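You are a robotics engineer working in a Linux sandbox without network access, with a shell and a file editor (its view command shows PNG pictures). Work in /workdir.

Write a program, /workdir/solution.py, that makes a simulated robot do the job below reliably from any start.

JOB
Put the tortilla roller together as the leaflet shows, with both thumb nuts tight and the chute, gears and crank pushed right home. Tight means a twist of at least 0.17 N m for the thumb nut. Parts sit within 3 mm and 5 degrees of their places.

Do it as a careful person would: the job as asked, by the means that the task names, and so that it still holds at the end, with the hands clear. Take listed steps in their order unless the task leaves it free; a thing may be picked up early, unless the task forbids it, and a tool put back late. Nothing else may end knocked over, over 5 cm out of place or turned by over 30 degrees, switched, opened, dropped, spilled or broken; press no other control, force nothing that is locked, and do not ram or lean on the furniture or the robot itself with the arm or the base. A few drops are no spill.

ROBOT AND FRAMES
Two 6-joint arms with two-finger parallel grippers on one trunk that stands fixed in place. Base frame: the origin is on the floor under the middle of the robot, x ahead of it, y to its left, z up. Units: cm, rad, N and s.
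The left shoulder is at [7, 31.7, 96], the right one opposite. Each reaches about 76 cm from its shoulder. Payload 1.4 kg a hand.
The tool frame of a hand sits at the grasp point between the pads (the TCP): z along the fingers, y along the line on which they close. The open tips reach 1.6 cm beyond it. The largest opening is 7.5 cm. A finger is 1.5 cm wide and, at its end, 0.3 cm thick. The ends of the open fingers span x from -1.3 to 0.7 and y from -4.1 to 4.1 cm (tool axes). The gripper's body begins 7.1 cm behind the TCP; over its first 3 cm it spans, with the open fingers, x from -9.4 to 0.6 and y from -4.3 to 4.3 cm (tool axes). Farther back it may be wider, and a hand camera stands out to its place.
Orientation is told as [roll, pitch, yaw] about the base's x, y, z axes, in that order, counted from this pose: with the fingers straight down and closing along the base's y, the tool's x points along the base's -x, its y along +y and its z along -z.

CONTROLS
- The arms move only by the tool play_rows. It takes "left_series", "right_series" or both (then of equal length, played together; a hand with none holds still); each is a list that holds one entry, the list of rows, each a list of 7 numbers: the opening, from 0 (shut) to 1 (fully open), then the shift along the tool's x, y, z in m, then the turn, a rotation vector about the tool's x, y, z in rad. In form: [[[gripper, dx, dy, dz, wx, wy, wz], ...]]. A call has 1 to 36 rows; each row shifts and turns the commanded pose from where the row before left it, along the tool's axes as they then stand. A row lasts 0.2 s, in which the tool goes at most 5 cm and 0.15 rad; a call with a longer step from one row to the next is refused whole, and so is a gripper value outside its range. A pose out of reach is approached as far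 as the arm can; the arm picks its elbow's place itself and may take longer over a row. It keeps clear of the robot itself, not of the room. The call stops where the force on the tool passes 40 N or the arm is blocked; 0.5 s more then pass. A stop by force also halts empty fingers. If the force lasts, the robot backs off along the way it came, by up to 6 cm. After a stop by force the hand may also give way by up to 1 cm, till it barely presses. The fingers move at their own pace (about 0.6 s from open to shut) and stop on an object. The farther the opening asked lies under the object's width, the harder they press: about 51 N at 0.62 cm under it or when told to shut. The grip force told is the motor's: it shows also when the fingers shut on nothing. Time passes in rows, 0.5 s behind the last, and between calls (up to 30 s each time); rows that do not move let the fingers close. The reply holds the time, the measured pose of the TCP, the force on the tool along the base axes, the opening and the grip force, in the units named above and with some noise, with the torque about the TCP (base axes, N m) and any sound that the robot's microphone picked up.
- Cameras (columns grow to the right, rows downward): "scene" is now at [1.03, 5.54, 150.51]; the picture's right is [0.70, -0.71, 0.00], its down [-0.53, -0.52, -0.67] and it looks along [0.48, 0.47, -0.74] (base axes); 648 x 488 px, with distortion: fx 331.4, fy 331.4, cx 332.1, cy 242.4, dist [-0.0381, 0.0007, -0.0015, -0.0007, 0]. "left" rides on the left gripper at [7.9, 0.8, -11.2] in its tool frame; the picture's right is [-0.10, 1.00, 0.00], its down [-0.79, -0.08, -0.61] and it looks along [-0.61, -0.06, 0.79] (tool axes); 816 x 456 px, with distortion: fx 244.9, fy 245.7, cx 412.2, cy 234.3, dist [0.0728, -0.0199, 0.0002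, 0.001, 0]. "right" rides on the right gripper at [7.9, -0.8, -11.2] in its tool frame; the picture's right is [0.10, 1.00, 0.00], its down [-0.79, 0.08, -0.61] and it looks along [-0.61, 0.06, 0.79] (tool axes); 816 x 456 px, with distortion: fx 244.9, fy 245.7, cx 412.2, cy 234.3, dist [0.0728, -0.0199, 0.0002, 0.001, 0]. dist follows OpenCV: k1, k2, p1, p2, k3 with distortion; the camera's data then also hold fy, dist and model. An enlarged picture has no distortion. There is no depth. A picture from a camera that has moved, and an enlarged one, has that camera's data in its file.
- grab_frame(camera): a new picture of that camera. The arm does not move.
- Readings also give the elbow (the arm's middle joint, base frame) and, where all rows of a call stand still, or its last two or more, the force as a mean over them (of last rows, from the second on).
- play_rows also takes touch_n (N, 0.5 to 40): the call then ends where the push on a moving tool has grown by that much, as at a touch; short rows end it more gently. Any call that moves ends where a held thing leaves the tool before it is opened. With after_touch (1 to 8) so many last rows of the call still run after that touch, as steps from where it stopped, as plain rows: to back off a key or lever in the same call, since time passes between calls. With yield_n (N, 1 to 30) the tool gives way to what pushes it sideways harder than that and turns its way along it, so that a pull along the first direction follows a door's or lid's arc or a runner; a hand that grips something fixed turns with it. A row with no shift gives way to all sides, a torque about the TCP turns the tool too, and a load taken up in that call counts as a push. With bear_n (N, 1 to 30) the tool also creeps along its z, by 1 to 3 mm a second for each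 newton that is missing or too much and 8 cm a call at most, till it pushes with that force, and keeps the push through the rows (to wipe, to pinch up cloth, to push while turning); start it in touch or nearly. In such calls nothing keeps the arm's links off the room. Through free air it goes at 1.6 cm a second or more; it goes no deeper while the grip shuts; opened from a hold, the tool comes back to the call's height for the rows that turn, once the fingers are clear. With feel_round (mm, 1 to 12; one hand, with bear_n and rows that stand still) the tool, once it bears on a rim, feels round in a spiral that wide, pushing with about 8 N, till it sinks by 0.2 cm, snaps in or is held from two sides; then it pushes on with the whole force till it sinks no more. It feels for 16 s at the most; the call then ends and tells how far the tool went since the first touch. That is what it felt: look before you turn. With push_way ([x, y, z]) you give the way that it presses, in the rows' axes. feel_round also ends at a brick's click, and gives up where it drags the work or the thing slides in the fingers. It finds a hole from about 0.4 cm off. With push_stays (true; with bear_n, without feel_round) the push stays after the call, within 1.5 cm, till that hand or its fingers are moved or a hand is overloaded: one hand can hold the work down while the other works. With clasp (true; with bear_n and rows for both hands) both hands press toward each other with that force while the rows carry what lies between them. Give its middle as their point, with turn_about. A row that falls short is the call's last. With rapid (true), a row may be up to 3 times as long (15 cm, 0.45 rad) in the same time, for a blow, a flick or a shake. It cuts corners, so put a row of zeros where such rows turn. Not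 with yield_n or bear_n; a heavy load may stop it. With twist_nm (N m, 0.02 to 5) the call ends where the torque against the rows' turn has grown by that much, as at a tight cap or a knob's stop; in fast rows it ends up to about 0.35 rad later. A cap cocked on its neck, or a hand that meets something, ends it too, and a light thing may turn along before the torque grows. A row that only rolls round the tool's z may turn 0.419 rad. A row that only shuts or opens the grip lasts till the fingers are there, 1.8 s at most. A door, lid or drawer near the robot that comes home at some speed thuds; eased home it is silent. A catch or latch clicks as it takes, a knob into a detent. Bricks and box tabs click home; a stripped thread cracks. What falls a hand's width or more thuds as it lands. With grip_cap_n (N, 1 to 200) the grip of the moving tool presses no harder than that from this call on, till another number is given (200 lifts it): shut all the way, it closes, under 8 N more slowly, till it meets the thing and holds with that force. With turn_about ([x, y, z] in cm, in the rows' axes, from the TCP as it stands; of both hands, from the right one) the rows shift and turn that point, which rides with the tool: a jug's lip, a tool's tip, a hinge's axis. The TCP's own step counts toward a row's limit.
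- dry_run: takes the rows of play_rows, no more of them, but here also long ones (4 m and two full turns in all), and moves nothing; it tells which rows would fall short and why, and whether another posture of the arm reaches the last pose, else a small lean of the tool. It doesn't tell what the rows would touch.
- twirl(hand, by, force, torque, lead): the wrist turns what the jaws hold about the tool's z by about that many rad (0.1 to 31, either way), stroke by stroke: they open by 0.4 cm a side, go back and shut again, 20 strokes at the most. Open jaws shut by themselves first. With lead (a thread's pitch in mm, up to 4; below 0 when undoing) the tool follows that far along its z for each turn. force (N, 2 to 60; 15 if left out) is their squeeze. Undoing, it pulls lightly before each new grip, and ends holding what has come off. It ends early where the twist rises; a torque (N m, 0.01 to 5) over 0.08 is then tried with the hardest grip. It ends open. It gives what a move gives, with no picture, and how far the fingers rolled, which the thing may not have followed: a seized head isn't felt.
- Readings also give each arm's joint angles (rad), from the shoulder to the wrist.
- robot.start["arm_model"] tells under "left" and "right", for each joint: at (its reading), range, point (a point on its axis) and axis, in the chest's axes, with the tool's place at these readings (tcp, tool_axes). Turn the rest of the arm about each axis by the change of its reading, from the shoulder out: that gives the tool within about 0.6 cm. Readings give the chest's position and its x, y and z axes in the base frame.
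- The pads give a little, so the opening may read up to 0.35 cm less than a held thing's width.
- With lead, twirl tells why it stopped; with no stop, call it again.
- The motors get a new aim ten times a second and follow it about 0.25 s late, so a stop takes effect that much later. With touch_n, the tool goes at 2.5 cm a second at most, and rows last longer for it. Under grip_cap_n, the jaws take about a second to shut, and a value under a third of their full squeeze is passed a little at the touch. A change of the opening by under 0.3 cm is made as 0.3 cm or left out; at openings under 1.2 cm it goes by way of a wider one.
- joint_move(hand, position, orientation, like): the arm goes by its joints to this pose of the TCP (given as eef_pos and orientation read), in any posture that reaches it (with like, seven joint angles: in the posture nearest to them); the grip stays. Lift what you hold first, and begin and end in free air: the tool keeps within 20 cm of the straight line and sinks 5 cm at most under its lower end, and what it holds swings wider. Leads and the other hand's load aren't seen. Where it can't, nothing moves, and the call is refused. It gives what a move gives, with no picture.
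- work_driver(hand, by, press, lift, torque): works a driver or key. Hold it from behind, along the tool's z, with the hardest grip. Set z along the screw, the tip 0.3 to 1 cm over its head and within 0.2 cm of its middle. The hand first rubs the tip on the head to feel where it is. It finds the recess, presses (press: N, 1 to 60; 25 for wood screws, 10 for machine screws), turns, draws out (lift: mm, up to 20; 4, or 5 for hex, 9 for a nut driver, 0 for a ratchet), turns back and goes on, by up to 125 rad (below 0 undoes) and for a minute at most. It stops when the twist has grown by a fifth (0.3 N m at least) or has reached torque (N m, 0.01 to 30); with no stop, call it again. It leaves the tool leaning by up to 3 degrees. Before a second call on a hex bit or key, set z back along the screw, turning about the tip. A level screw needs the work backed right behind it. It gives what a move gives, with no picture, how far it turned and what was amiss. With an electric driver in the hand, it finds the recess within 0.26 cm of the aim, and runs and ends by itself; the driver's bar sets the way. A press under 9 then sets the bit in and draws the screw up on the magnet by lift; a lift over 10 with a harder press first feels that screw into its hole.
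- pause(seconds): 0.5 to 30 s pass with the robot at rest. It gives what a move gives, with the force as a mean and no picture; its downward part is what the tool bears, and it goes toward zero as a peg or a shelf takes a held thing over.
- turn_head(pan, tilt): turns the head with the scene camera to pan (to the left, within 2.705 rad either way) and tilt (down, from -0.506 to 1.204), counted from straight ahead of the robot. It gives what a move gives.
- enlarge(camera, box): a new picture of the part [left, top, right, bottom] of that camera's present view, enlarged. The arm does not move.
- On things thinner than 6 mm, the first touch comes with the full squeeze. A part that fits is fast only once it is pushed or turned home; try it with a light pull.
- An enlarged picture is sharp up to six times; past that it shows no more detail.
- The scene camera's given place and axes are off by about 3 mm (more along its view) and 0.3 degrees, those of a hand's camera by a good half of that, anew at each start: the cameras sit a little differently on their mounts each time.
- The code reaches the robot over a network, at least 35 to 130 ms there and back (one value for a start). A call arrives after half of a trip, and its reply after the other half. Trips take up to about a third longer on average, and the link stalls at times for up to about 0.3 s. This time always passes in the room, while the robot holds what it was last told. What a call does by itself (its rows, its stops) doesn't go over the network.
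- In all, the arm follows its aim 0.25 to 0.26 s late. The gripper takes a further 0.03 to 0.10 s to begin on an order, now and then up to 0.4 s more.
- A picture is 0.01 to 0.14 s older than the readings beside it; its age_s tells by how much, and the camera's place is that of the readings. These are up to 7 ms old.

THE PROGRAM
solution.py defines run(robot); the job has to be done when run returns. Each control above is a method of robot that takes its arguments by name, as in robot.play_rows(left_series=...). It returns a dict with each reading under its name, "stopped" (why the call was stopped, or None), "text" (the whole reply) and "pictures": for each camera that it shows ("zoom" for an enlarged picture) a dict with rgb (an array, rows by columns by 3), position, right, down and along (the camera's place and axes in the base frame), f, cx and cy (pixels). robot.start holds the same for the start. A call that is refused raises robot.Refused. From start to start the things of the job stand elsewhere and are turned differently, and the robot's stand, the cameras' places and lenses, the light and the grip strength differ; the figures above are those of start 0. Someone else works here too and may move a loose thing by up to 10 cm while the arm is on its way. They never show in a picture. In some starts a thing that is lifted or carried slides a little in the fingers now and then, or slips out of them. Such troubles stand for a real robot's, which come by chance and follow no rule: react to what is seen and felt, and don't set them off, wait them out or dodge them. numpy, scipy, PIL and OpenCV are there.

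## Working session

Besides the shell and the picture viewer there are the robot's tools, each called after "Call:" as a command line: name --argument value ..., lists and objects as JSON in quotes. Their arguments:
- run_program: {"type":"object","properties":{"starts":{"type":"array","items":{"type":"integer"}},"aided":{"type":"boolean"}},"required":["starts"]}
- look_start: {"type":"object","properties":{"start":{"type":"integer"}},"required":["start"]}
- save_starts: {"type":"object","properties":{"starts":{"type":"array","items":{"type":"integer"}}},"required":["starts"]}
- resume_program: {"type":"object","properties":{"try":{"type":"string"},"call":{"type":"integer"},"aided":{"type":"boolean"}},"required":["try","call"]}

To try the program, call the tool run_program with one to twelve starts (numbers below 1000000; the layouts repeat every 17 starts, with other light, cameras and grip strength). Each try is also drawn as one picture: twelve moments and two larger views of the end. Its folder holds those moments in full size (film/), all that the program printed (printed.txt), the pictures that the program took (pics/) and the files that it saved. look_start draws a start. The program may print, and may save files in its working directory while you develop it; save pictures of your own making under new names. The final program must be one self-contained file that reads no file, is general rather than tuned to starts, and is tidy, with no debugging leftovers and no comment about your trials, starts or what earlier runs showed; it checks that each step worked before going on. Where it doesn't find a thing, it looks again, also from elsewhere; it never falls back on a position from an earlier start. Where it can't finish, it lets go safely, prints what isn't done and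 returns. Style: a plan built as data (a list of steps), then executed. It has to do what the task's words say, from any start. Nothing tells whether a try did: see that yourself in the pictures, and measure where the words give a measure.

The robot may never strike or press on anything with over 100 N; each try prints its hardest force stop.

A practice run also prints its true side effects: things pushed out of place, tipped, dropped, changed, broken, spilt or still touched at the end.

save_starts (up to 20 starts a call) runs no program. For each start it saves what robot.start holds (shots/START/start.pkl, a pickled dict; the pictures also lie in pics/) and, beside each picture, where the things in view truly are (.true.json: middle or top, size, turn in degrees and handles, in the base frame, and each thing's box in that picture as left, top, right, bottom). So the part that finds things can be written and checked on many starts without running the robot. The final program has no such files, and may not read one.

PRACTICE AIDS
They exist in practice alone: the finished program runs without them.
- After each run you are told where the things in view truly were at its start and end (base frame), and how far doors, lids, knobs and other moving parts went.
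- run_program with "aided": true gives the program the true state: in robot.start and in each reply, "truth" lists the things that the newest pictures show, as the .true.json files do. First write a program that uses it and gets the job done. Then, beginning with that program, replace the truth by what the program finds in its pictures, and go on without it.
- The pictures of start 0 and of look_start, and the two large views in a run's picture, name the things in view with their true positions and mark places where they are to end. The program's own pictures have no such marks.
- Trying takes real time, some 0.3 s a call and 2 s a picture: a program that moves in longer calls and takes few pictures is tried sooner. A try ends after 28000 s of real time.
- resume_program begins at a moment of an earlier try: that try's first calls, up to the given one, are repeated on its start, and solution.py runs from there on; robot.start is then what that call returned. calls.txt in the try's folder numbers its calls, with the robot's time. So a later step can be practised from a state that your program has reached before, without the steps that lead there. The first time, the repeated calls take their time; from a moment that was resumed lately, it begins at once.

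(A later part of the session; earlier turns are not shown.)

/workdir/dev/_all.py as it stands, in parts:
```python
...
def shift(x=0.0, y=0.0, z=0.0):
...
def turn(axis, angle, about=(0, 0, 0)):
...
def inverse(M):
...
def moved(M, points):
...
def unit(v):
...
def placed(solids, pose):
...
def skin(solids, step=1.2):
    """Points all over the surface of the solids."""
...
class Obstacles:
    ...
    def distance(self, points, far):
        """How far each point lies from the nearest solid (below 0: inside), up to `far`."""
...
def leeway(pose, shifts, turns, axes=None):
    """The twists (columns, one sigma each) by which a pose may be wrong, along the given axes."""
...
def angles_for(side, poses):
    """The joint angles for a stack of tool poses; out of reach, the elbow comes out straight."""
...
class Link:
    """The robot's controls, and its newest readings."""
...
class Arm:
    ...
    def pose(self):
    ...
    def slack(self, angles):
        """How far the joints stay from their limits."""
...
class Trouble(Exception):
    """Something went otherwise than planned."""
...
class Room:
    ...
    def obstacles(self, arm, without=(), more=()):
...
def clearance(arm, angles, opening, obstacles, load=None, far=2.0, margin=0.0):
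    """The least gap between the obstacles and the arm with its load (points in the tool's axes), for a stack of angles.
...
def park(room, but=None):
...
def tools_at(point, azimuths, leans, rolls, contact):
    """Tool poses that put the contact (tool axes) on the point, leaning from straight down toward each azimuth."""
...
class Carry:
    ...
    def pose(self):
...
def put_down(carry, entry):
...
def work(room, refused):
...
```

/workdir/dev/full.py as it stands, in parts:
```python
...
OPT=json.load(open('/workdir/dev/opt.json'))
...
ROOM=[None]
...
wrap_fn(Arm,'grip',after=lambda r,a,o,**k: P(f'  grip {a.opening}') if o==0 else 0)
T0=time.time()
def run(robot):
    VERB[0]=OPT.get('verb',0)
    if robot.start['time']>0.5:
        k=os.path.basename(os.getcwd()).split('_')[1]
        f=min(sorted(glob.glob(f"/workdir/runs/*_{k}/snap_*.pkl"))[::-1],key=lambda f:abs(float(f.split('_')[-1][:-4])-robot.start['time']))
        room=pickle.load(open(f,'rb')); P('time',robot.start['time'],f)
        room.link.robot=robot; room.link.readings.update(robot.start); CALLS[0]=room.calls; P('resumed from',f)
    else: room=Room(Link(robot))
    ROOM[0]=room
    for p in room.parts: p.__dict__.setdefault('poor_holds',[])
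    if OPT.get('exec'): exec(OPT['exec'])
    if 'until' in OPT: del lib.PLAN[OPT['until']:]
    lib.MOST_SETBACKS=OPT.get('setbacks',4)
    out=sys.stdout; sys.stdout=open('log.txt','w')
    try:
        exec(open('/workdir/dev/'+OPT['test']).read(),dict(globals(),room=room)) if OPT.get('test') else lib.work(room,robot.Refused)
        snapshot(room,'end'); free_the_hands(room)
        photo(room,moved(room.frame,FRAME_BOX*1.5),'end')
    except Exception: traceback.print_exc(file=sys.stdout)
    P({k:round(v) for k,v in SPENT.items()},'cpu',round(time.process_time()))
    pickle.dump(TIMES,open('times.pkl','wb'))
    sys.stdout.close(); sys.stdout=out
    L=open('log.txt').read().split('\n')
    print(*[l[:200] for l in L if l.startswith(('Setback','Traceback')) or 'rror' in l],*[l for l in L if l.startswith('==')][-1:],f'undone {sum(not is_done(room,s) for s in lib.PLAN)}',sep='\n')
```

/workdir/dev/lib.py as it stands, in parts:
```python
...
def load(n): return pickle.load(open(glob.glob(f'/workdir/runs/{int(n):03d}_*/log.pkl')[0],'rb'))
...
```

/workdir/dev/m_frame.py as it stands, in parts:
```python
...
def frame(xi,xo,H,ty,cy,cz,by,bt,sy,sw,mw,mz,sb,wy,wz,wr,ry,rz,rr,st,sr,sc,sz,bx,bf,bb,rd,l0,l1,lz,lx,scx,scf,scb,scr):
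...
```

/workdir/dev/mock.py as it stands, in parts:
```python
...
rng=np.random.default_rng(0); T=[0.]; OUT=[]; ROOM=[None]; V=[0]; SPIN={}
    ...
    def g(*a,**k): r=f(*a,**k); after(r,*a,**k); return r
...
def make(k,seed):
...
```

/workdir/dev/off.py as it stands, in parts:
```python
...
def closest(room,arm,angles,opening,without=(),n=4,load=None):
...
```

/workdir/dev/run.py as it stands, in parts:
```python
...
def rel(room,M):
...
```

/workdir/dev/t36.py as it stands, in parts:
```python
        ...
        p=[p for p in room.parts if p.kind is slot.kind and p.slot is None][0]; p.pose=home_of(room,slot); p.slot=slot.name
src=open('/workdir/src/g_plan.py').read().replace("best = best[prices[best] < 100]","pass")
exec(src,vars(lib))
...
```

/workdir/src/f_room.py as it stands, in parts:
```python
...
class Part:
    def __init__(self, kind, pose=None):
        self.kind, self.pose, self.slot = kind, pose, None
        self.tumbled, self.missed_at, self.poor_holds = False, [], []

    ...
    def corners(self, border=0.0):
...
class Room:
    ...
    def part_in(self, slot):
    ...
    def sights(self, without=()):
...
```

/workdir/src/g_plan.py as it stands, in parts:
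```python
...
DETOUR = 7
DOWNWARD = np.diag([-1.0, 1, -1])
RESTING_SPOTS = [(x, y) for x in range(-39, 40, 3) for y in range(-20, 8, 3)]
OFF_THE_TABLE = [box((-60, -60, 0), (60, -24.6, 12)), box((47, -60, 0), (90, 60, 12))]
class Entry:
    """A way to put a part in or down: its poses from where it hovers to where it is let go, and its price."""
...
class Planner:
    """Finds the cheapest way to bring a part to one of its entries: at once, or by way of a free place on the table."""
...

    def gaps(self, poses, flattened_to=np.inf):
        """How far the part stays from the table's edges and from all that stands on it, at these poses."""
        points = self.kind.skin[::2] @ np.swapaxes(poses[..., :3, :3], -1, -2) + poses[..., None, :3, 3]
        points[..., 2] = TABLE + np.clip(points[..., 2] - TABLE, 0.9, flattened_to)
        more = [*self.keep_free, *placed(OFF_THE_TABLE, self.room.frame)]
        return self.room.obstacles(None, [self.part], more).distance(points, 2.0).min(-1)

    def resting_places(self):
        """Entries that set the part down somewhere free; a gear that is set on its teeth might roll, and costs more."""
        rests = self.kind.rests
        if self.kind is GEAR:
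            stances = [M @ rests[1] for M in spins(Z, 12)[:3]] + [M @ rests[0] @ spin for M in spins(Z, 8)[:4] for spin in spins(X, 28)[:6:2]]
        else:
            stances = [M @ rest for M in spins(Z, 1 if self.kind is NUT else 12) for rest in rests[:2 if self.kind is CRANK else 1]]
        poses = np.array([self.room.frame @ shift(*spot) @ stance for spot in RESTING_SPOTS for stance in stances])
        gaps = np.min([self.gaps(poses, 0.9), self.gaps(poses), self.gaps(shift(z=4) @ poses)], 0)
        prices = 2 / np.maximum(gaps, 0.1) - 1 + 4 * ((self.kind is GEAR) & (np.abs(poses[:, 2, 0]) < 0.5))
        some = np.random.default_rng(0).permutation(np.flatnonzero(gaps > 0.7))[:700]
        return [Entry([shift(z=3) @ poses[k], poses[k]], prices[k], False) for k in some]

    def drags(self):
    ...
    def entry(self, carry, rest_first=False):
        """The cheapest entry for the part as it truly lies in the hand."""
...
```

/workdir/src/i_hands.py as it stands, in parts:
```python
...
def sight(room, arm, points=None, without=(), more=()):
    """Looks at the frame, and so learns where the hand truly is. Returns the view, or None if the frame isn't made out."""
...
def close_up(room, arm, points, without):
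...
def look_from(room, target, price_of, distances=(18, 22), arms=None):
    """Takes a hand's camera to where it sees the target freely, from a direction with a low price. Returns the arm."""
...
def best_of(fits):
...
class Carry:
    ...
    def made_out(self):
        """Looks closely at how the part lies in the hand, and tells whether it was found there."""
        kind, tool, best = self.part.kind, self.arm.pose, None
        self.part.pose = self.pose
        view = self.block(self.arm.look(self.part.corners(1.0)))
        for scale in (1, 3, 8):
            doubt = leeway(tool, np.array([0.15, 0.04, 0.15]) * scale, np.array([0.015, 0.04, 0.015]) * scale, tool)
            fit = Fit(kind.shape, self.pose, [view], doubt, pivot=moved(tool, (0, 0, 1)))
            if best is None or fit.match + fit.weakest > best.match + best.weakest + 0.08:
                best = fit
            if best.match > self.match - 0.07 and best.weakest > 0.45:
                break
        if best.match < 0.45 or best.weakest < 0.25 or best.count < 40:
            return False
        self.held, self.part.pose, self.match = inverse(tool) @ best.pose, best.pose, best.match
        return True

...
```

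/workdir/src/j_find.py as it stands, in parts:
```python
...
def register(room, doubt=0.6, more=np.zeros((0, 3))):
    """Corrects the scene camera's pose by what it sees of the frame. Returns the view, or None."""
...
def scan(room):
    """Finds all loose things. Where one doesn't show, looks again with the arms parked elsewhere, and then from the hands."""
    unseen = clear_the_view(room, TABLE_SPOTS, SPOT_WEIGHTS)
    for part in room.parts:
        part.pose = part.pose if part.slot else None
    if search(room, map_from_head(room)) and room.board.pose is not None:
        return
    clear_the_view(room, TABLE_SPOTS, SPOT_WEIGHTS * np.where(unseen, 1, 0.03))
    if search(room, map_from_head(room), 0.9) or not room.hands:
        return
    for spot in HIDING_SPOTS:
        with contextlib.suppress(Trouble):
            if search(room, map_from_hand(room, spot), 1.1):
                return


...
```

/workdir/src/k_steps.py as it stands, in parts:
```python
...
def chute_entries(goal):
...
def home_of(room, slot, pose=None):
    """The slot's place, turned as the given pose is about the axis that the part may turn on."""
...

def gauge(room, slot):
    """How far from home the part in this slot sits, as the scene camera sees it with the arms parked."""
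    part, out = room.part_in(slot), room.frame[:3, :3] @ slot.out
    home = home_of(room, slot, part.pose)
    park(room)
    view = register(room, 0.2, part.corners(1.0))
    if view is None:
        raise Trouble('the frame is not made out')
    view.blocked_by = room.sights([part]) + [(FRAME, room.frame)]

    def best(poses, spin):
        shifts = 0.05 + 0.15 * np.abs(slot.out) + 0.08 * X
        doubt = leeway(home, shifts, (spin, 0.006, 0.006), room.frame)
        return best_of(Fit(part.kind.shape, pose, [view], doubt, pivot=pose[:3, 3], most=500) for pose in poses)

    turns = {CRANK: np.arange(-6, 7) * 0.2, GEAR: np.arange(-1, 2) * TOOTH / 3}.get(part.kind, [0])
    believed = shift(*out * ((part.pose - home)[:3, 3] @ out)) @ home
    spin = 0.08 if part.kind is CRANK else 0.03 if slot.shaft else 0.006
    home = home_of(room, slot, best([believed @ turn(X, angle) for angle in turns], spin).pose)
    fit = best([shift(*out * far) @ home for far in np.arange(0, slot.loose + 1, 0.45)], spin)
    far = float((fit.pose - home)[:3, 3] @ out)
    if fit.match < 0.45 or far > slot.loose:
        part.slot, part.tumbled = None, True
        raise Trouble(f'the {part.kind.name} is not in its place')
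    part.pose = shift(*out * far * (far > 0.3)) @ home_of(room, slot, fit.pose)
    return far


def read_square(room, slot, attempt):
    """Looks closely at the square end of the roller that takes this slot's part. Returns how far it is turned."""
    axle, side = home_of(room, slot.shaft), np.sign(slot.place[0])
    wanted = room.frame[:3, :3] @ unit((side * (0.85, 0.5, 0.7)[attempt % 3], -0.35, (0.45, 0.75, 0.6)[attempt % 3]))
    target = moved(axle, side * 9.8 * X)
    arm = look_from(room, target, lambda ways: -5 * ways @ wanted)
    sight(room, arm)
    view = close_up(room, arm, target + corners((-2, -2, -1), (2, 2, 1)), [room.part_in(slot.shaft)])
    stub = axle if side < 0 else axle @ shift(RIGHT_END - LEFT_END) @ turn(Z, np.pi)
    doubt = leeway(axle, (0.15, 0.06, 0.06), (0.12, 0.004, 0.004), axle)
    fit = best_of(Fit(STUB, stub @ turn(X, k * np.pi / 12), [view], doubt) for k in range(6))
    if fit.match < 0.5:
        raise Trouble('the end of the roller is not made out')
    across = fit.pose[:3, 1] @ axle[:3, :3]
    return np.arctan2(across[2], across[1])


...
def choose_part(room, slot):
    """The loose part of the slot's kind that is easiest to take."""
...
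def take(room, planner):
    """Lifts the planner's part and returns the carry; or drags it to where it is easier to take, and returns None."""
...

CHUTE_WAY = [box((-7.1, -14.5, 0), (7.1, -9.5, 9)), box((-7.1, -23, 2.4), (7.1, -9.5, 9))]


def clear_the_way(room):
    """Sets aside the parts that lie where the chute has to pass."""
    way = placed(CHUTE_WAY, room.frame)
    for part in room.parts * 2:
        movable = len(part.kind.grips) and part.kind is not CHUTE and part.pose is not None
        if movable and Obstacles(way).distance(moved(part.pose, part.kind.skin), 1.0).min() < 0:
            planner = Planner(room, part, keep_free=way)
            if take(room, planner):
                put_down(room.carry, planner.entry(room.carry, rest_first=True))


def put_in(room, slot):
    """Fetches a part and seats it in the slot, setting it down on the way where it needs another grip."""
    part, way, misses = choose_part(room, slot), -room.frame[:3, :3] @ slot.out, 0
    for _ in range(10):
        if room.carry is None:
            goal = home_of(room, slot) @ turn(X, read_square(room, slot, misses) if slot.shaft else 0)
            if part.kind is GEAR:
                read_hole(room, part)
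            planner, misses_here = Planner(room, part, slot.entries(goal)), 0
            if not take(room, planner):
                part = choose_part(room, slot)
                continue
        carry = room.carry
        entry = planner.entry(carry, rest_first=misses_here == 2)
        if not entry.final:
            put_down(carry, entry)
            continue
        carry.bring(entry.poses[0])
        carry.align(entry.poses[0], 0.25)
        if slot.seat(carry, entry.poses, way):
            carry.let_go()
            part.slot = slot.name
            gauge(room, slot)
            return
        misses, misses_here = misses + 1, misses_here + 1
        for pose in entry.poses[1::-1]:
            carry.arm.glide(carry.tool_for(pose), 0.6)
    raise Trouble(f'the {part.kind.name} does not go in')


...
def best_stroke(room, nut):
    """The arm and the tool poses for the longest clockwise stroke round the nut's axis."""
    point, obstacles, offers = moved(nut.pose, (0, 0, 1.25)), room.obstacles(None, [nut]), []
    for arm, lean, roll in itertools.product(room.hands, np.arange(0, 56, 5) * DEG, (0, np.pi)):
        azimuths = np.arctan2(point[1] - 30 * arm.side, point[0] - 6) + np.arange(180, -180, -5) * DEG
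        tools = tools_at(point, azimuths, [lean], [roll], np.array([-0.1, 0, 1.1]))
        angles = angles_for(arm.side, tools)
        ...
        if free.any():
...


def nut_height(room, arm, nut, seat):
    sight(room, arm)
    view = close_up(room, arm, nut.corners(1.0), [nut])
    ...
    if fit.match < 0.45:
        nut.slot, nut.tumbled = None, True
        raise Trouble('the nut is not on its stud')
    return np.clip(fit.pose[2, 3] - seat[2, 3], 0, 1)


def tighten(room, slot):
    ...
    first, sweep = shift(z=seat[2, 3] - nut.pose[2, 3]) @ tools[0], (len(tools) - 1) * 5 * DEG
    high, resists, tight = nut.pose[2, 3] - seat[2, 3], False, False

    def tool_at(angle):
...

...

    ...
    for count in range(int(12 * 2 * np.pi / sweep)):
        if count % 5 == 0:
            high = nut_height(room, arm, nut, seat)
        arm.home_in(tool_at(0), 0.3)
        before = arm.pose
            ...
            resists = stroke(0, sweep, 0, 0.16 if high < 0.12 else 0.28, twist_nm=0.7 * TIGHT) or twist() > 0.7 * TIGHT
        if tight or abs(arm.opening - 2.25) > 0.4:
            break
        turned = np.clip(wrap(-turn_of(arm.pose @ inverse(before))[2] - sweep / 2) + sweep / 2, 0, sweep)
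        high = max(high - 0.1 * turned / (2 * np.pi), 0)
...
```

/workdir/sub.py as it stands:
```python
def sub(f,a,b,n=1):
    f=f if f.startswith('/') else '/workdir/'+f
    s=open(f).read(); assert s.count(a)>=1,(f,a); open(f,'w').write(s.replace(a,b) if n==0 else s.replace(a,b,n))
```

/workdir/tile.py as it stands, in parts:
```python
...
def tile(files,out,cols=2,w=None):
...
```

View /workdir/pics/v.png

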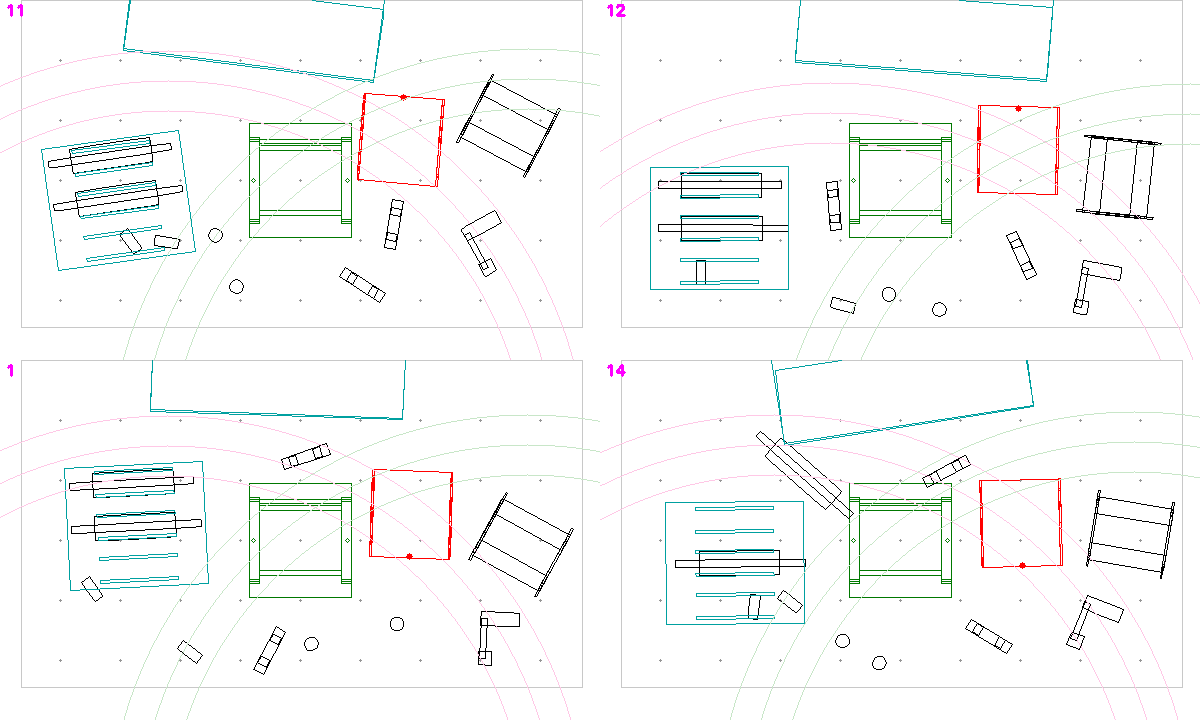

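```bash
cd /workdir; python - <<'E'
from sub import sub
sub('src/g_plan.py',"RESTING_SPOTS = [(x, y) for x in range(-39, 40, 3) for y in range(-20, 8, 3)]","RESTING_SPOTS = [(x, y) for x in range(-40, 41, 2) for y in range(-21, 8, 2)]")
sub('src/g_plan.py','''    def gaps(self, poses, flattened_to=np.inf):
        """How far the part stays from the table's edges and from all that stands on it, at these poses."""
        points = self.kind.skin[::2] @ np.swapaxes(poses[..., :3, :3], -1, -2) + poses[..., None, :3, 3]
''','''    def gaps(self, poses, flattened_to=np.inf, every=2):
        """How far the part stays from the table's edges and from all that stands on it, at these poses."""
        points = self.kind.skin[::every] @ np.swapaxes(poses[..., :3, :3], -1, -2) + poses[..., None, :3, 3]
''')
sub('src/g_plan.py','''        gaps = np.min([self.gaps(poses, 0.9), self.gaps(poses), self.gaps(shift(z=4) @ poses)], 0)
        prices = 2 / np.maximum(gaps, 0.1) - 1 + 4 * ((self.kind is GEAR) & (np.abs(poses[:, 2, 0]) < 0.5))
        some = np.random.default_rng(0).permutation(np.flatnonzero(gaps > 0.7))[:700]
        return [Entry([shift(z=3) @ poses[k], poses[k]], prices[k], False) for k in some]
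''','''        poses = np.random.default_rng(0).permutation(poses[self.gaps(poses, every=len(self.kind.skin) // 25) > 0.7])[:1200]
        gaps = np.minimum(self.gaps(poses), self.gaps(shift(z=4) @ poses))
        covers, rolls = self.gaps(poses, 0.9) < 0, (self.kind is GEAR) & (np.abs(poses[:, 2, 0]) < 0.5)
        prices = 2 / np.maximum(gaps, 0.1) - 1 + 3 * covers + 4 * rolls
        return [Entry([shift(z=3) @ poses[k], poses[k]], prices[k], False) for k in np.flatnonzero(gaps > 0.7)[:700]]
''')
sub('src/g_plan.py',"a gear that is set on its teeth might roll, and costs more.","it costs more to cover a thing, or to stand a gear on its teeth.")
s=open('src/k_steps.py').read()
i=s.index('CHUTE_WAY = '); j=s.index('def put_in')
s=s[:i]+'''CHUTE_WAY = [box((-7.1, -14.5, 0), (7.1, -9.5, 9)), box((-7.1, -23, 2.4), (7.1, -9.5, 9))]
TURNING_PLACE = [box((-8.3, -24.6, 0), (8.3, -9.5, 9))]


def set_aside(room, solids):
    """Takes the parts that lie in these solids elsewhere."""
    for part in room.parts * 2:
        movable = len(part.kind.grips) and part.kind is not CHUTE and part.pose is not None
        if movable and Obstacles(solids).distance(moved(part.pose, part.kind.skin), 1.0).min() < 0:
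            planner = Planner(room, part, keep_free=solids)
            if take(room, planner):
                put_down(room.carry, planner.entry(room.carry, rest_first=True))


def clear_the_way(room):
    """Makes room for the chute to pass, and to be set down on its way if it has to be turned round."""
    set_aside(room, placed(CHUTE_WAY, room.frame))
    hold = Planner(room, choose_part(room, BASE), chute_entries(home_of(room, BASE))).hold(room.hands)
    if hold is None or hold.cost > 3 * DETOUR:
        set_aside(room, placed(TURNING_PLACE, room.frame))


'''+s[j:]
open('src/k_steps.py','w').write(s)
E
cd dev; export OMP_NUM_THREADS=1 OPENBLAS_NUM_THREADS=1; python mock.py 0 11 > /tmp/a 2>&1 & python mock.py 0 12 > /tmp/b 2>&1; wait; head -8 /tmp/a; tail -3 /tmp/a; head -8 /tmp/b; tail -3 /tmp/b
```

```text
chute [16.68  6.72  0.03] [  0.1  -0.1 175.6] right 12.5 0.3 [[-1.0, 0.08, 0.0], [0.04, 0.5, -0.87], [23.24, 6.54, 4.3]]
chute [ -0.01 -17.08   0.02] [  0.   -0.  -89.7] left 1.7 0.3 [[-0.01, 1.0, 0.0], [0.5, 0.0, -0.87], [-4.64, -23.66, 3.31]]
plain roller [-31.61   4.35   2.83] [0.1 0.  7.9] left 1.9 4.0 [[-0.13, 0.98, 0.17], [-0.02, 0.17, -0.98], [-31.73, 4.16, 3.76]]
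forming roller [-30.55  -2.89   2.83] [0.1 0.  8.7] left 4.2 4.0 [[-0.15, 0.99, 0.0], [-0.0, 0.0, -1.0], [-30.7, -2.91, 3.79]]
bar [15.68 -7.37  0.  ] [  0.1   0.  -10.4] left 2.7 1.8 [[-0.98, 0.18, 0.0], [0.09, 0.49, -0.87], [15.83, -6.59, 2.82]]
bar [ 10.46 -17.44  -0.02] [ 0.1 -0.  56.5] right 3.3 1.8 [[-0.55, -0.83, -0.0], [-0.54, 0.36, -0.77], [9.97, -17.12, 2.65]]
bar [20.03 -1.04 -0.02] [ 0.  -0.  30.3] right 3.2 1.8 [[-0.86, -0.51, -0.0], [-0.32, 0.55, -0.77], [19.73, -0.53, 2.65]]
nut [-14.13  -9.19  -0.03] [ 0.1 -0.  62.5] left 1.2 2.3 [[-0.84, -0.54, -0.0], [-0.27, 0.42, -0.87], [-13.78, -9.74, 1.97]]
crank [ 30.3  -14.93   1.02] [88.  22.4 22.3] right 7.2 1.0 [[-0.88, -0.48, -0.0], [-0.0, 0.0, -1.0], [29.4, -11.8, 1.78]]
hopper [34.48  9.19 -0.02] [  0.1  -0.1 151.4] right 1.0 0.3 [[-0.43, -0.79, -0.43], [-0.41, 0.6, -0.69], [32.66, 4.63, 7.11]]
11 ch:r12 > ch:l2 pl:l2 fo:l4 ba:l3 ba:r3 > ba:r3 nu:l1 Tl165 nu:l1 Tr135 ge:l2 ge:l7 cr:r7 ho:r1 | 737s cpu 16 OK
gear [ -9.71 -20.87   2.1 ] [-117.2  -90.1   30.1] right 26.8 4.0 [[-0.84, 0.22, 0.49], [-0.2, 0.72, -0.67], [-9.6, -22.23, 2.9]]
Traceback (most recent call last):
  File "/workdir/dev/mock.py", line 64, in <module>
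    for k in map(int,sys.argv[2:]): simulate(k,seed)
                                    ~~~~~~~~^^^^^^^^
  File "/workdir/dev/mock.py", line 60, in simulate
    lib.work(room,Ref)
    ~~~~~~~~^^^^^^^^^^
ValueError: slice step cannot be zero
```

```bash
cd /workdir; python - <<'E'
from sub import sub
sub('src/g_plan.py',"every=len(self.kind.skin) // 25)","every=len(self.kind.skin) // 25 + 1)")
s=open('src/k_steps.py').read()
i=s.index('TURNING_PLACE = '); j=s.index('def put_in')
s=s[:i]+'''TURNING_PLACES = [[box((x - 8.2, -24.6, 0), (x + 8.2, -9.5, 9))] for x in (0, 2, -2, 4, -4)]


def parts_in(room, solids):
    loose = [part for part in room.parts if len(part.kind.grips) and part.kind is not CHUTE and part.pose is not None]
    return [part for part in loose if Obstacles(solids).distance(moved(part.pose, part.kind.skin), 1.0).min() < 0]


def set_aside(room, solids):
    """Takes the parts that lie in these solids elsewhere."""
    for _ in range(8):
        for part in parts_in(room, solids)[:1]:
            planner = Planner(room, part, keep_free=solids)
            if take(room, planner):
                put_down(room.carry, planner.entry(room.carry, rest_first=True))
    if parts_in(room, solids):
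        raise Trouble('something still lies in the way')


def clear_the_way(room):
    """Makes room for the chute to pass, and to be set down on its way if it has to be turned round."""
    way = placed(CHUTE_WAY, room.frame)
    set_aside(room, way)
    hold = Planner(room, choose_part(room, BASE), chute_entries(home_of(room, BASE))).hold(room.hands)
    if hold is None or hold.cost > 3 * DETOUR:
        set_aside(room, way + min((placed(place, room.frame) for place in TURNING_PLACES), key=lambda place: len(parts_in(room, place))))


'''+s[j:]
open('src/k_steps.py','w').write(s)
E
cd dev; export OMP_NUM_THREADS=1 OPENBLAS_NUM_THREADS=1; cat > t24.py <<'E'
from mock import *
room=make(1,0); lib.PLAN[:]=lib.PLAN[:9]; lib.work(room,KeyError); park(room)
bar=choose_part(room,RIGHT_WALL); print(rel(room,bar.pose)); pickle.dump((bar.pose,[(p.kind.name,p.pose,p.slot) for p in room.parts]),open('cache/bar1.pkl','wb'))
Fi=inverse(room.frame); rng=np.random.default_rng(0)
for arm in room.arms:
  for pt in((0,-3,1.5),(0,0,1.5),(0,3,1.5),(0,-3.7,1.5),(0,3.7,1.5)):
    P=moved(bar.pose,pt); b=np.arctan2(P[1]-30*arm.side,P[0]-6)
    tools=tools_at(P,b+np.arange(-80,81,10)*DEG,np.arange(20,90,5)*DEG,np.arange(-120,121,15)*DEG,np.array([0,0,1.1]))
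    q=angles_for(arm.side,tools); ok=arm.slack(q)>.05; g=np.full(len(q),-9.); g[ok]=clearance(arm,q[ok],3.2,room.obstacles(None,[bar]))
    good=g>.1; T=Fi@tools[good]; sk=np.degrees(np.arccos(np.abs(tools[good][:,:3,1]@bar.pose[:3,0]))); o=np.argsort(sk)[:3]
    print(arm.name,pt,'reach',ok.sum(),'clear',good.sum(),[(round(sk[k]),T[k,:3,2].round(2).tolist(),round(g[good][k],1),round(arm.slack(q[good][k]),2)) for k in o])
E
python mock.py 0 12 > /tmp/b 2>&1 & python t24.py; wait;  head -8 /tmp/b; tail -1 /tmp/b
```

```text
[ 0.84 13.95  0.01] [  0.    0.  -70.9]
left (0, -3, 1.5) reach 1486 clear 0 []
left (0, 0, 1.5) reach 1234 clear 0 []
left (0, 3, 1.5) reach 987 clear 0 []
left (0, -3.7, 1.5) reach 1521 clear 0 []
left (0, 3.7, 1.5) reach 920 clear 0 []
right (0, -3, 1.5) reach 386 clear 0 []
right (0, 0, 1.5) reach 474 clear 0 []
right (0, 3, 1.5) reach 536 clear 0 []
right (0, -3.7, 1.5) reach 353 clear 0 []
right (0, 3.7, 1.5) reach 542 clear 0 []
nut [ -2.11 -19.08  -0.  ] [   0.1    0.1 -131.9] left 23.4 2.3 [[-0.53, -0.85, -0.0], [0.0, 0.0, -1.0], [-2.04, -19.13, 2.2]]
nut [  6.53 -21.58  -0.02] [ 0.1 -0.  30.6] left 23.5 2.3 [[-0.76, -0.65, -0.0], [0.0, 0.0, -1.0], [6.58, -21.64, 2.18]]
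chute [19.52  5.05  0.05] [ -0.   -0.1 179.6] right 12.4 0.3 [[-1.0, 0.01, -0.0], [0.0, 0.77, -0.64], [26.07, 5.02, 4.04]]
chute [ 10.18 -17.12  -0.01] [  0.   -0.  -89.7] left 1.6 0.3 [[-0.01, 1.0, -0.0], [0.5, 0.0, -0.87], [5.56, -23.69, 3.28]]
plain roller [-29.87  -0.85   2.81] [ 0.1 -0.  -0.3] left 2.2 4.0 [[0.0, 0.98, 0.17], [0.0, 0.17, -0.98], [-30.02, -1.01, 3.75]]
forming roller [-29.77  -7.98   2.78] [ 0.1 -0.  -0. ] left 4.2 4.0 [[-0.0, -0.98, -0.17], [0.0, 0.17, -0.98], [-29.62, -8.15, 3.72]]
bar [ 20.32 -12.55  -0.01] [ 0.1 -0.  23.6] left 2.7 1.8 [[-0.92, -0.4, -0.0], [-0.2, 0.46, -0.87], [20.0, -11.82, 2.81]]
bar [-11.15  -4.27  -0.04] [   0.     0.1 -175.6] left 13.8 2.2 [[-0.97, 0.21, -0.09], [0.21, 0.71, -0.67], [-11.15, -8.15, 2.18]]
12 nu:l23 > nu:l23 > ch:r12 > ch:l2 pl:l2 fo:l4 ba:l3 ba:l14~ ba:l6 > ba:l3 nu:l1 Tl145 nu:l1 Tl125 ge:l3 ge:l2 cr:r6 ho:r1 | 810s cpu 30 OK
```

```bash
cd /workdir/dev; cat > t25.py <<'E'
from mock import *
from off import closest
room=make(1,0); ROOM[0]=room
pose,parts=pickle.load(open('cache/bar1.pkl','rb'))
for p,(n,M,s) in zip(room.parts,parts): p.pose,p.slot=M,s
bar=next(p for p in room.parts if p.kind is BAR and not p.slot)
Fi=inverse(room.frame); rng=np.random.default_rng(0)
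for early in(0,1):
 if early: room.parts=[p for p in room.parts if not p.slot]
 for arm in room.arms:
  arm.errors[:]=0
  for pt,op in(((0,-3,1.5),3.),((0,0,1.5),3.),((0,3,1.5),3.),((0,-3.5,1.5),0),((0,3.5,1.5),0)):
    P=moved(bar.pose,pt); b=np.arctan2(P[1]-30*arm.side,P[0]-6); obs=room.obstacles(None,[bar])
    x=np.column_stack([b+rng.uniform(-1.4,1.4,6000),-rng.uniform(.2,1.5,6000),rng.uniform(-3.2,3.2,6000)])
    for s in(.15,.07,.03,.01):
        tools=np.tile(np.eye(4),(len(x),1,1)); tools[:,:3,:3]=Rotation.from_euler('ZYZ',x).as_matrix()@DOWNWARD; tools[:,:3,3]=P-tools[:,:3,:3]@(0,0,1.2)
        q=angles_for(arm.side,tools); ok=arm.slack(q)>.03; g=np.full(len(q),-9.); g[ok]=clearance(arm,q[ok],op,obs)
        o=np.argsort(-g)[:20]; xb=x[o[0]]; x=np.repeat(x[o],40,0)+rng.normal(size=(800,3))*s
    k=o[0]; T=Fi@tools[k]; print(early,arm.name,pt,op,f'gap {g[k]:.2f}','z',T[:3,2].round(2),'y',T[:3,1].round(2),q[k].round(2))
    if pt==(0,-3,1.5): closest(room,arm,q[k],op,[bar],n=1)
E
python t25.py
```

```text
0 left (0, -3, 1.5) 3.0 gap 0.01 z [ 0.62  0.45 -0.64] y [-0.76  0.54 -0.35] [-0.17  1.46  0.49  0.49  0.56  0.07]
    (np.float64(0.01), 'frame', np.int64(99), [-0.6, -1.1, -8.3, 1.6], [-6.9, 8.5, 8.4])
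0 left (0, 0, 1.5) 3.0 gap -0.06 z [ 0.69  0.37 -0.63] y [-0.25  0.93  0.27] [-0.24  1.47  0.47  0.51  0.62  0.96]
0 left (0, 3, 1.5) 3.0 gap 0.25 z [ 0.69  0.43 -0.58] y [-0.29  0.9   0.32] [-0.29  1.49  0.48  0.38  0.57  0.89]
0 left (0, -3.5, 1.5) 0 gap 0.21 z [ 0.84  0.41 -0.35] y [-0.47  0.25 -0.84] [-0.06  1.61  0.48  0.13  0.95 -0.57]
0 left (0, 3.5, 1.5) 0 gap 0.18 z [ 0.67  0.45 -0.59] y [-0.29  0.89  0.35] [-0.3   1.48  0.5   0.35  0.53  0.89]
0 right (0, -3, 1.5) 3.0 gap -1.86 z [-0.68  0.68 -0.27] y [-0.2   0.18  0.96] [ 0.43  1.71  0.51 -0.36 -0.34  1.46]
    (np.float64(-1.86), 'frame', np.int64(102), [-4.4, 0.0, -12.0, 3.5], [10.1, 7.1, 5.1])
0 right (0, 0, 1.5) 3.0 gap -1.58 z [-0.56  0.76 -0.35] y [-0.07  0.37  0.93] [ 0.42  1.55  0.81 -0.42 -0.2   1.66]
0 right (0, 3, 1.5) 3.0 gap -0.88 z [-0.93  0.25 -0.27] y [ 0.21 -0.24 -0.95] [ 0.33  1.68  0.48 -0.12 -0.93 -1.77]
0 right (0, -3.5, 1.5) 0 gap -2.15 z [-0.69  0.68 -0.25] y [-0.05  0.3   0.95] [ 0.44  1.75  0.47 -0.38 -0.34  1.66]
0 right (0, 3.5, 1.5) 0 gap -0.35 z [-0.93  0.25 -0.26] y [ 0.18 -0.3  -0.94] [ 0.32  1.68  0.47 -0.12 -0.94 -1.7 ]
1 left (0, -3, 1.5) 3.0 gap 0.08 z [ 0.01  0.63 -0.77] y [-1.    0.01 -0.01] [-0.35  1.42  0.48  0.59 -0.21 -0.27]
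    (np.float64(0.08), 'frame', np.int64(98), [-0.6, -3.2, -8.3, 1.6], [1.1, 7.4, 9.3])
1 left (0, 0, 1.5) 3.0 gap -0.01 z [ 0.07  0.65 -0.76] y [-0.88 -0.32 -0.36] [-0.35  1.42  0.5   0.52 -0.16 -0.76]
1 left (0, 3, 1.5) 3.0 gap 0.33 z [ 0.67  0.44 -0.6 ] y [-0.32  0.9   0.31] [-0.3   1.48  0.49  0.37  0.53  0.86]
1 left (0, -3.5, 1.5) 0 gap -0.08 z [-0.03  0.64 -0.77] y [-0.99  0.06  0.09] [-0.37  1.42  0.47  0.6  -0.26 -0.19]
1 left (0, 3.5, 1.5) 0 gap 0.17 z [ 0.66  0.46 -0.6 ] y [-0.3   0.89  0.35] [-0.31  1.47  0.51  0.35  0.51  0.89]
1 right (0, -3, 1.5) 3.0 gap -0.98 z [-0.45  0.62 -0.64] y [ 0.68 -0.22 -0.7 ] [ 0.62  1.57  0.47  0.22 -0.   -2.  ]
    (np.float64(-0.98), 'frame', np.int64(59), [-3.6, 1.2, -4.2, 0.9], [0.2, 6.3, 1.9])
1 right (0, 0, 1.5) 3.0 gap -1.56 z [-0.44  0.69 -0.58] y [-0.24  0.54  0.81] [ 0.45  1.55  0.53  0.12 -0.1   1.59]
1 right (0, 3, 1.5) 3.0 gap -0.90 z [-0.93  0.25 -0.28] y [ 0.2  -0.3  -0.93] [ 0.33  1.67  0.49 -0.11 -0.92 -1.72]
1 right (0, -3.5, 1.5) 0 gap -1.03 z [-0.49  0.6  -0.63] y [ 0.65 -0.23 -0.72] [ 0.62  1.57  0.47  0.21 -0.04 -1.97]
1 right (0, 3.5, 1.5) 0 gap -0.33 z [-0.93  0.25 -0.27] y [ 0.26 -0.07 -0.96] [ 0.32  1.7   0.48 -0.13 -0.94 -1.96]
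```

```bash
cd /workdir; python - <<'E'
from sub import sub
s=open('src/k_steps.py').read()
i=s.index('def gauge('); j=s.index('def read_square')
s=s[:i]+'''def view_from_head(room, part):
    park(room)
    view = register(room, 0.2, part.corners(1.0))
    if view is None:
        raise Trouble('the frame is not made out')
    view.blocked_by = room.sights([part]) + [(FRAME, room.frame)]
    return view


def view_from_hand(room, part):
    outward = unit(part.centre - moved(room.frame, (0, 5, 4)))
    arm = look_from(room, part.centre, lambda ways: -3 * ways @ outward, (22, 27))
    sight(room, arm)
    return close_up(room, arm, part.corners(1.5), [part])


def fit_in_slot(room, slot, view):
    part, out = room.part_in(slot), room.frame[:3, :3] @ slot.out
    home, spin = home_of(room, slot, part.pose), 0.08 if part.kind is CRANK else 0.03 if slot.shaft else 0.006
    doubt = leeway(home, 0.05 + 0.15 * np.abs(slot.out) + 0.08 * X, (spin, 0.006, 0.006), room.frame)

    def best(poses):
        return best_of(Fit(part.kind.shape, pose, [view], doubt, pivot=pose[:3, 3], most=500) for pose in poses)

    turns = {CRANK: np.arange(-6, 7) * 0.2, GEAR: np.arange(-1, 2) * TOOTH / 3}.get(part.kind, [0])
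    believed = shift(*out * ((part.pose - home)[:3, 3] @ out)) @ home
    home = home_of(room, slot, best([believed @ turn(X, angle) for angle in turns]).pose)
    return best([shift(*out * far) @ home for far in np.arange(0, slot.loose + 1, 0.45)])


def gauge(room, slot):
    """How far from home the part in this slot sits, as the scene camera sees it, or else a hand's."""
    part, out = room.part_in(slot), room.frame[:3, :3] @ slot.out
    for view_of in (view_from_head, view_from_hand):
        fit = fit_in_slot(room, slot, view_of(room, part))
        far = float((fit.pose - home_of(room, slot))[:3, 3] @ out)
        if fit.match > 0.45 and far < slot.loose:
            part.pose = shift(*out * far * (far > 0.3)) @ home_of(room, slot, fit.pose)
            return far
    part.slot, part.pose, part.perched, part.tumbled = None, fit.pose, fit.match > 0.55, True
    raise Trouble(f'the {part.kind.name} is not in its place')


'''+s[j:]
open('src/k_steps.py','w').write(s)
sub('src/f_room.py',"self.tumbled, self.missed_at, self.poor_holds = False, [], []","self.tumbled, self.perched, self.missed_at, self.poor_holds = False, False, [], []")
sub('src/j_find.py',"part.pose = part.pose if part.slot else None","part.pose, part.perched = part.pose if part.slot or part.perched else None, False")
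sub('src/i_hands.py','''        """Looks closely at how the part lies in the hand, and tells whether it was found there."""''','''        """Looks closely at how the part lies in the hand, and tells whether it is found there, or else is out of sight."""''')
sub('src/i_hands.py',"""        if best.match < 0.45 or best.weakest < 0.25 or best.count < 40:
            return False
""","""            if best.count < 40:
                return True
        if best.match < 0.45 or best.weakest < 0.25:
            return False
""")
sub('src/k_steps.py',"moved(nut.pose, (0, 0, 1.25))","moved(nut.pose, (0, 0, 1.15))")
sub('src/k_steps.py',"""        nut.slot, nut.tumbled = None, True
        raise Trouble('the nut is not on its stud')
""","""        gauge(room, slot)
        raise Trouble('the nut is not made out on its stud')
""")
sub('src/k_steps.py',"""def nut_height(room, arm, nut, seat):
""","""def nut_height(room, arm, slot):
    nut, seat = room.part_in(slot), home_of(room, slot)
""")
sub('src/k_steps.py',"""    high, resists, tight = nut.pose[2, 3] - seat[2, 3], False, False
""","""    high, resists, tight, gripped = nut.pose[2, 3] - seat[2, 3], False, False, False
""")
sub('src/k_steps.py',"""        if count % 5 == 0:
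            high = nut_height(room, arm, nut, seat)
""","""        if count % 5 == 0 or not gripped:
            high = nut_height(room, arm, slot)
""")
sub('src/k_steps.py',"""        if tight or abs(arm.opening - 2.25) > 0.4:
            break
""","""        gripped = abs(arm.opening - 2.25) < 0.4
        resists, tight = resists and gripped, tight and gripped
        if tight:
            break
""")
sub('dev/full.py',"T0=time.time()\n","""T0=time.time()
_c=Link.call
def capped(self,control,**a):
    if self.readings['time']>OPT.get('cap',1900): raise RuntimeError('time cap')
    return _c(self,control,**a)
Link.call=capped
""")
sub('dev/full.py',"p.__dict__.setdefault('poor_holds',[])","p.__dict__.setdefault('perched',False)")
E
echo '{"setbacks":1,"verb":0,"cap":1700}' > dev/opt.json; cd dev; python mock.py 1 4 | tail -1
```

```text
 4 ch:r2 pl:l2 fo:l4 ba:l2 ba:l3 nu:l1 Tl165 nu:l1 Tr135 ge:l2 ge:l15 > ge:l3 cr:r5 ho:r1 | 744s cpu 36 OK
```

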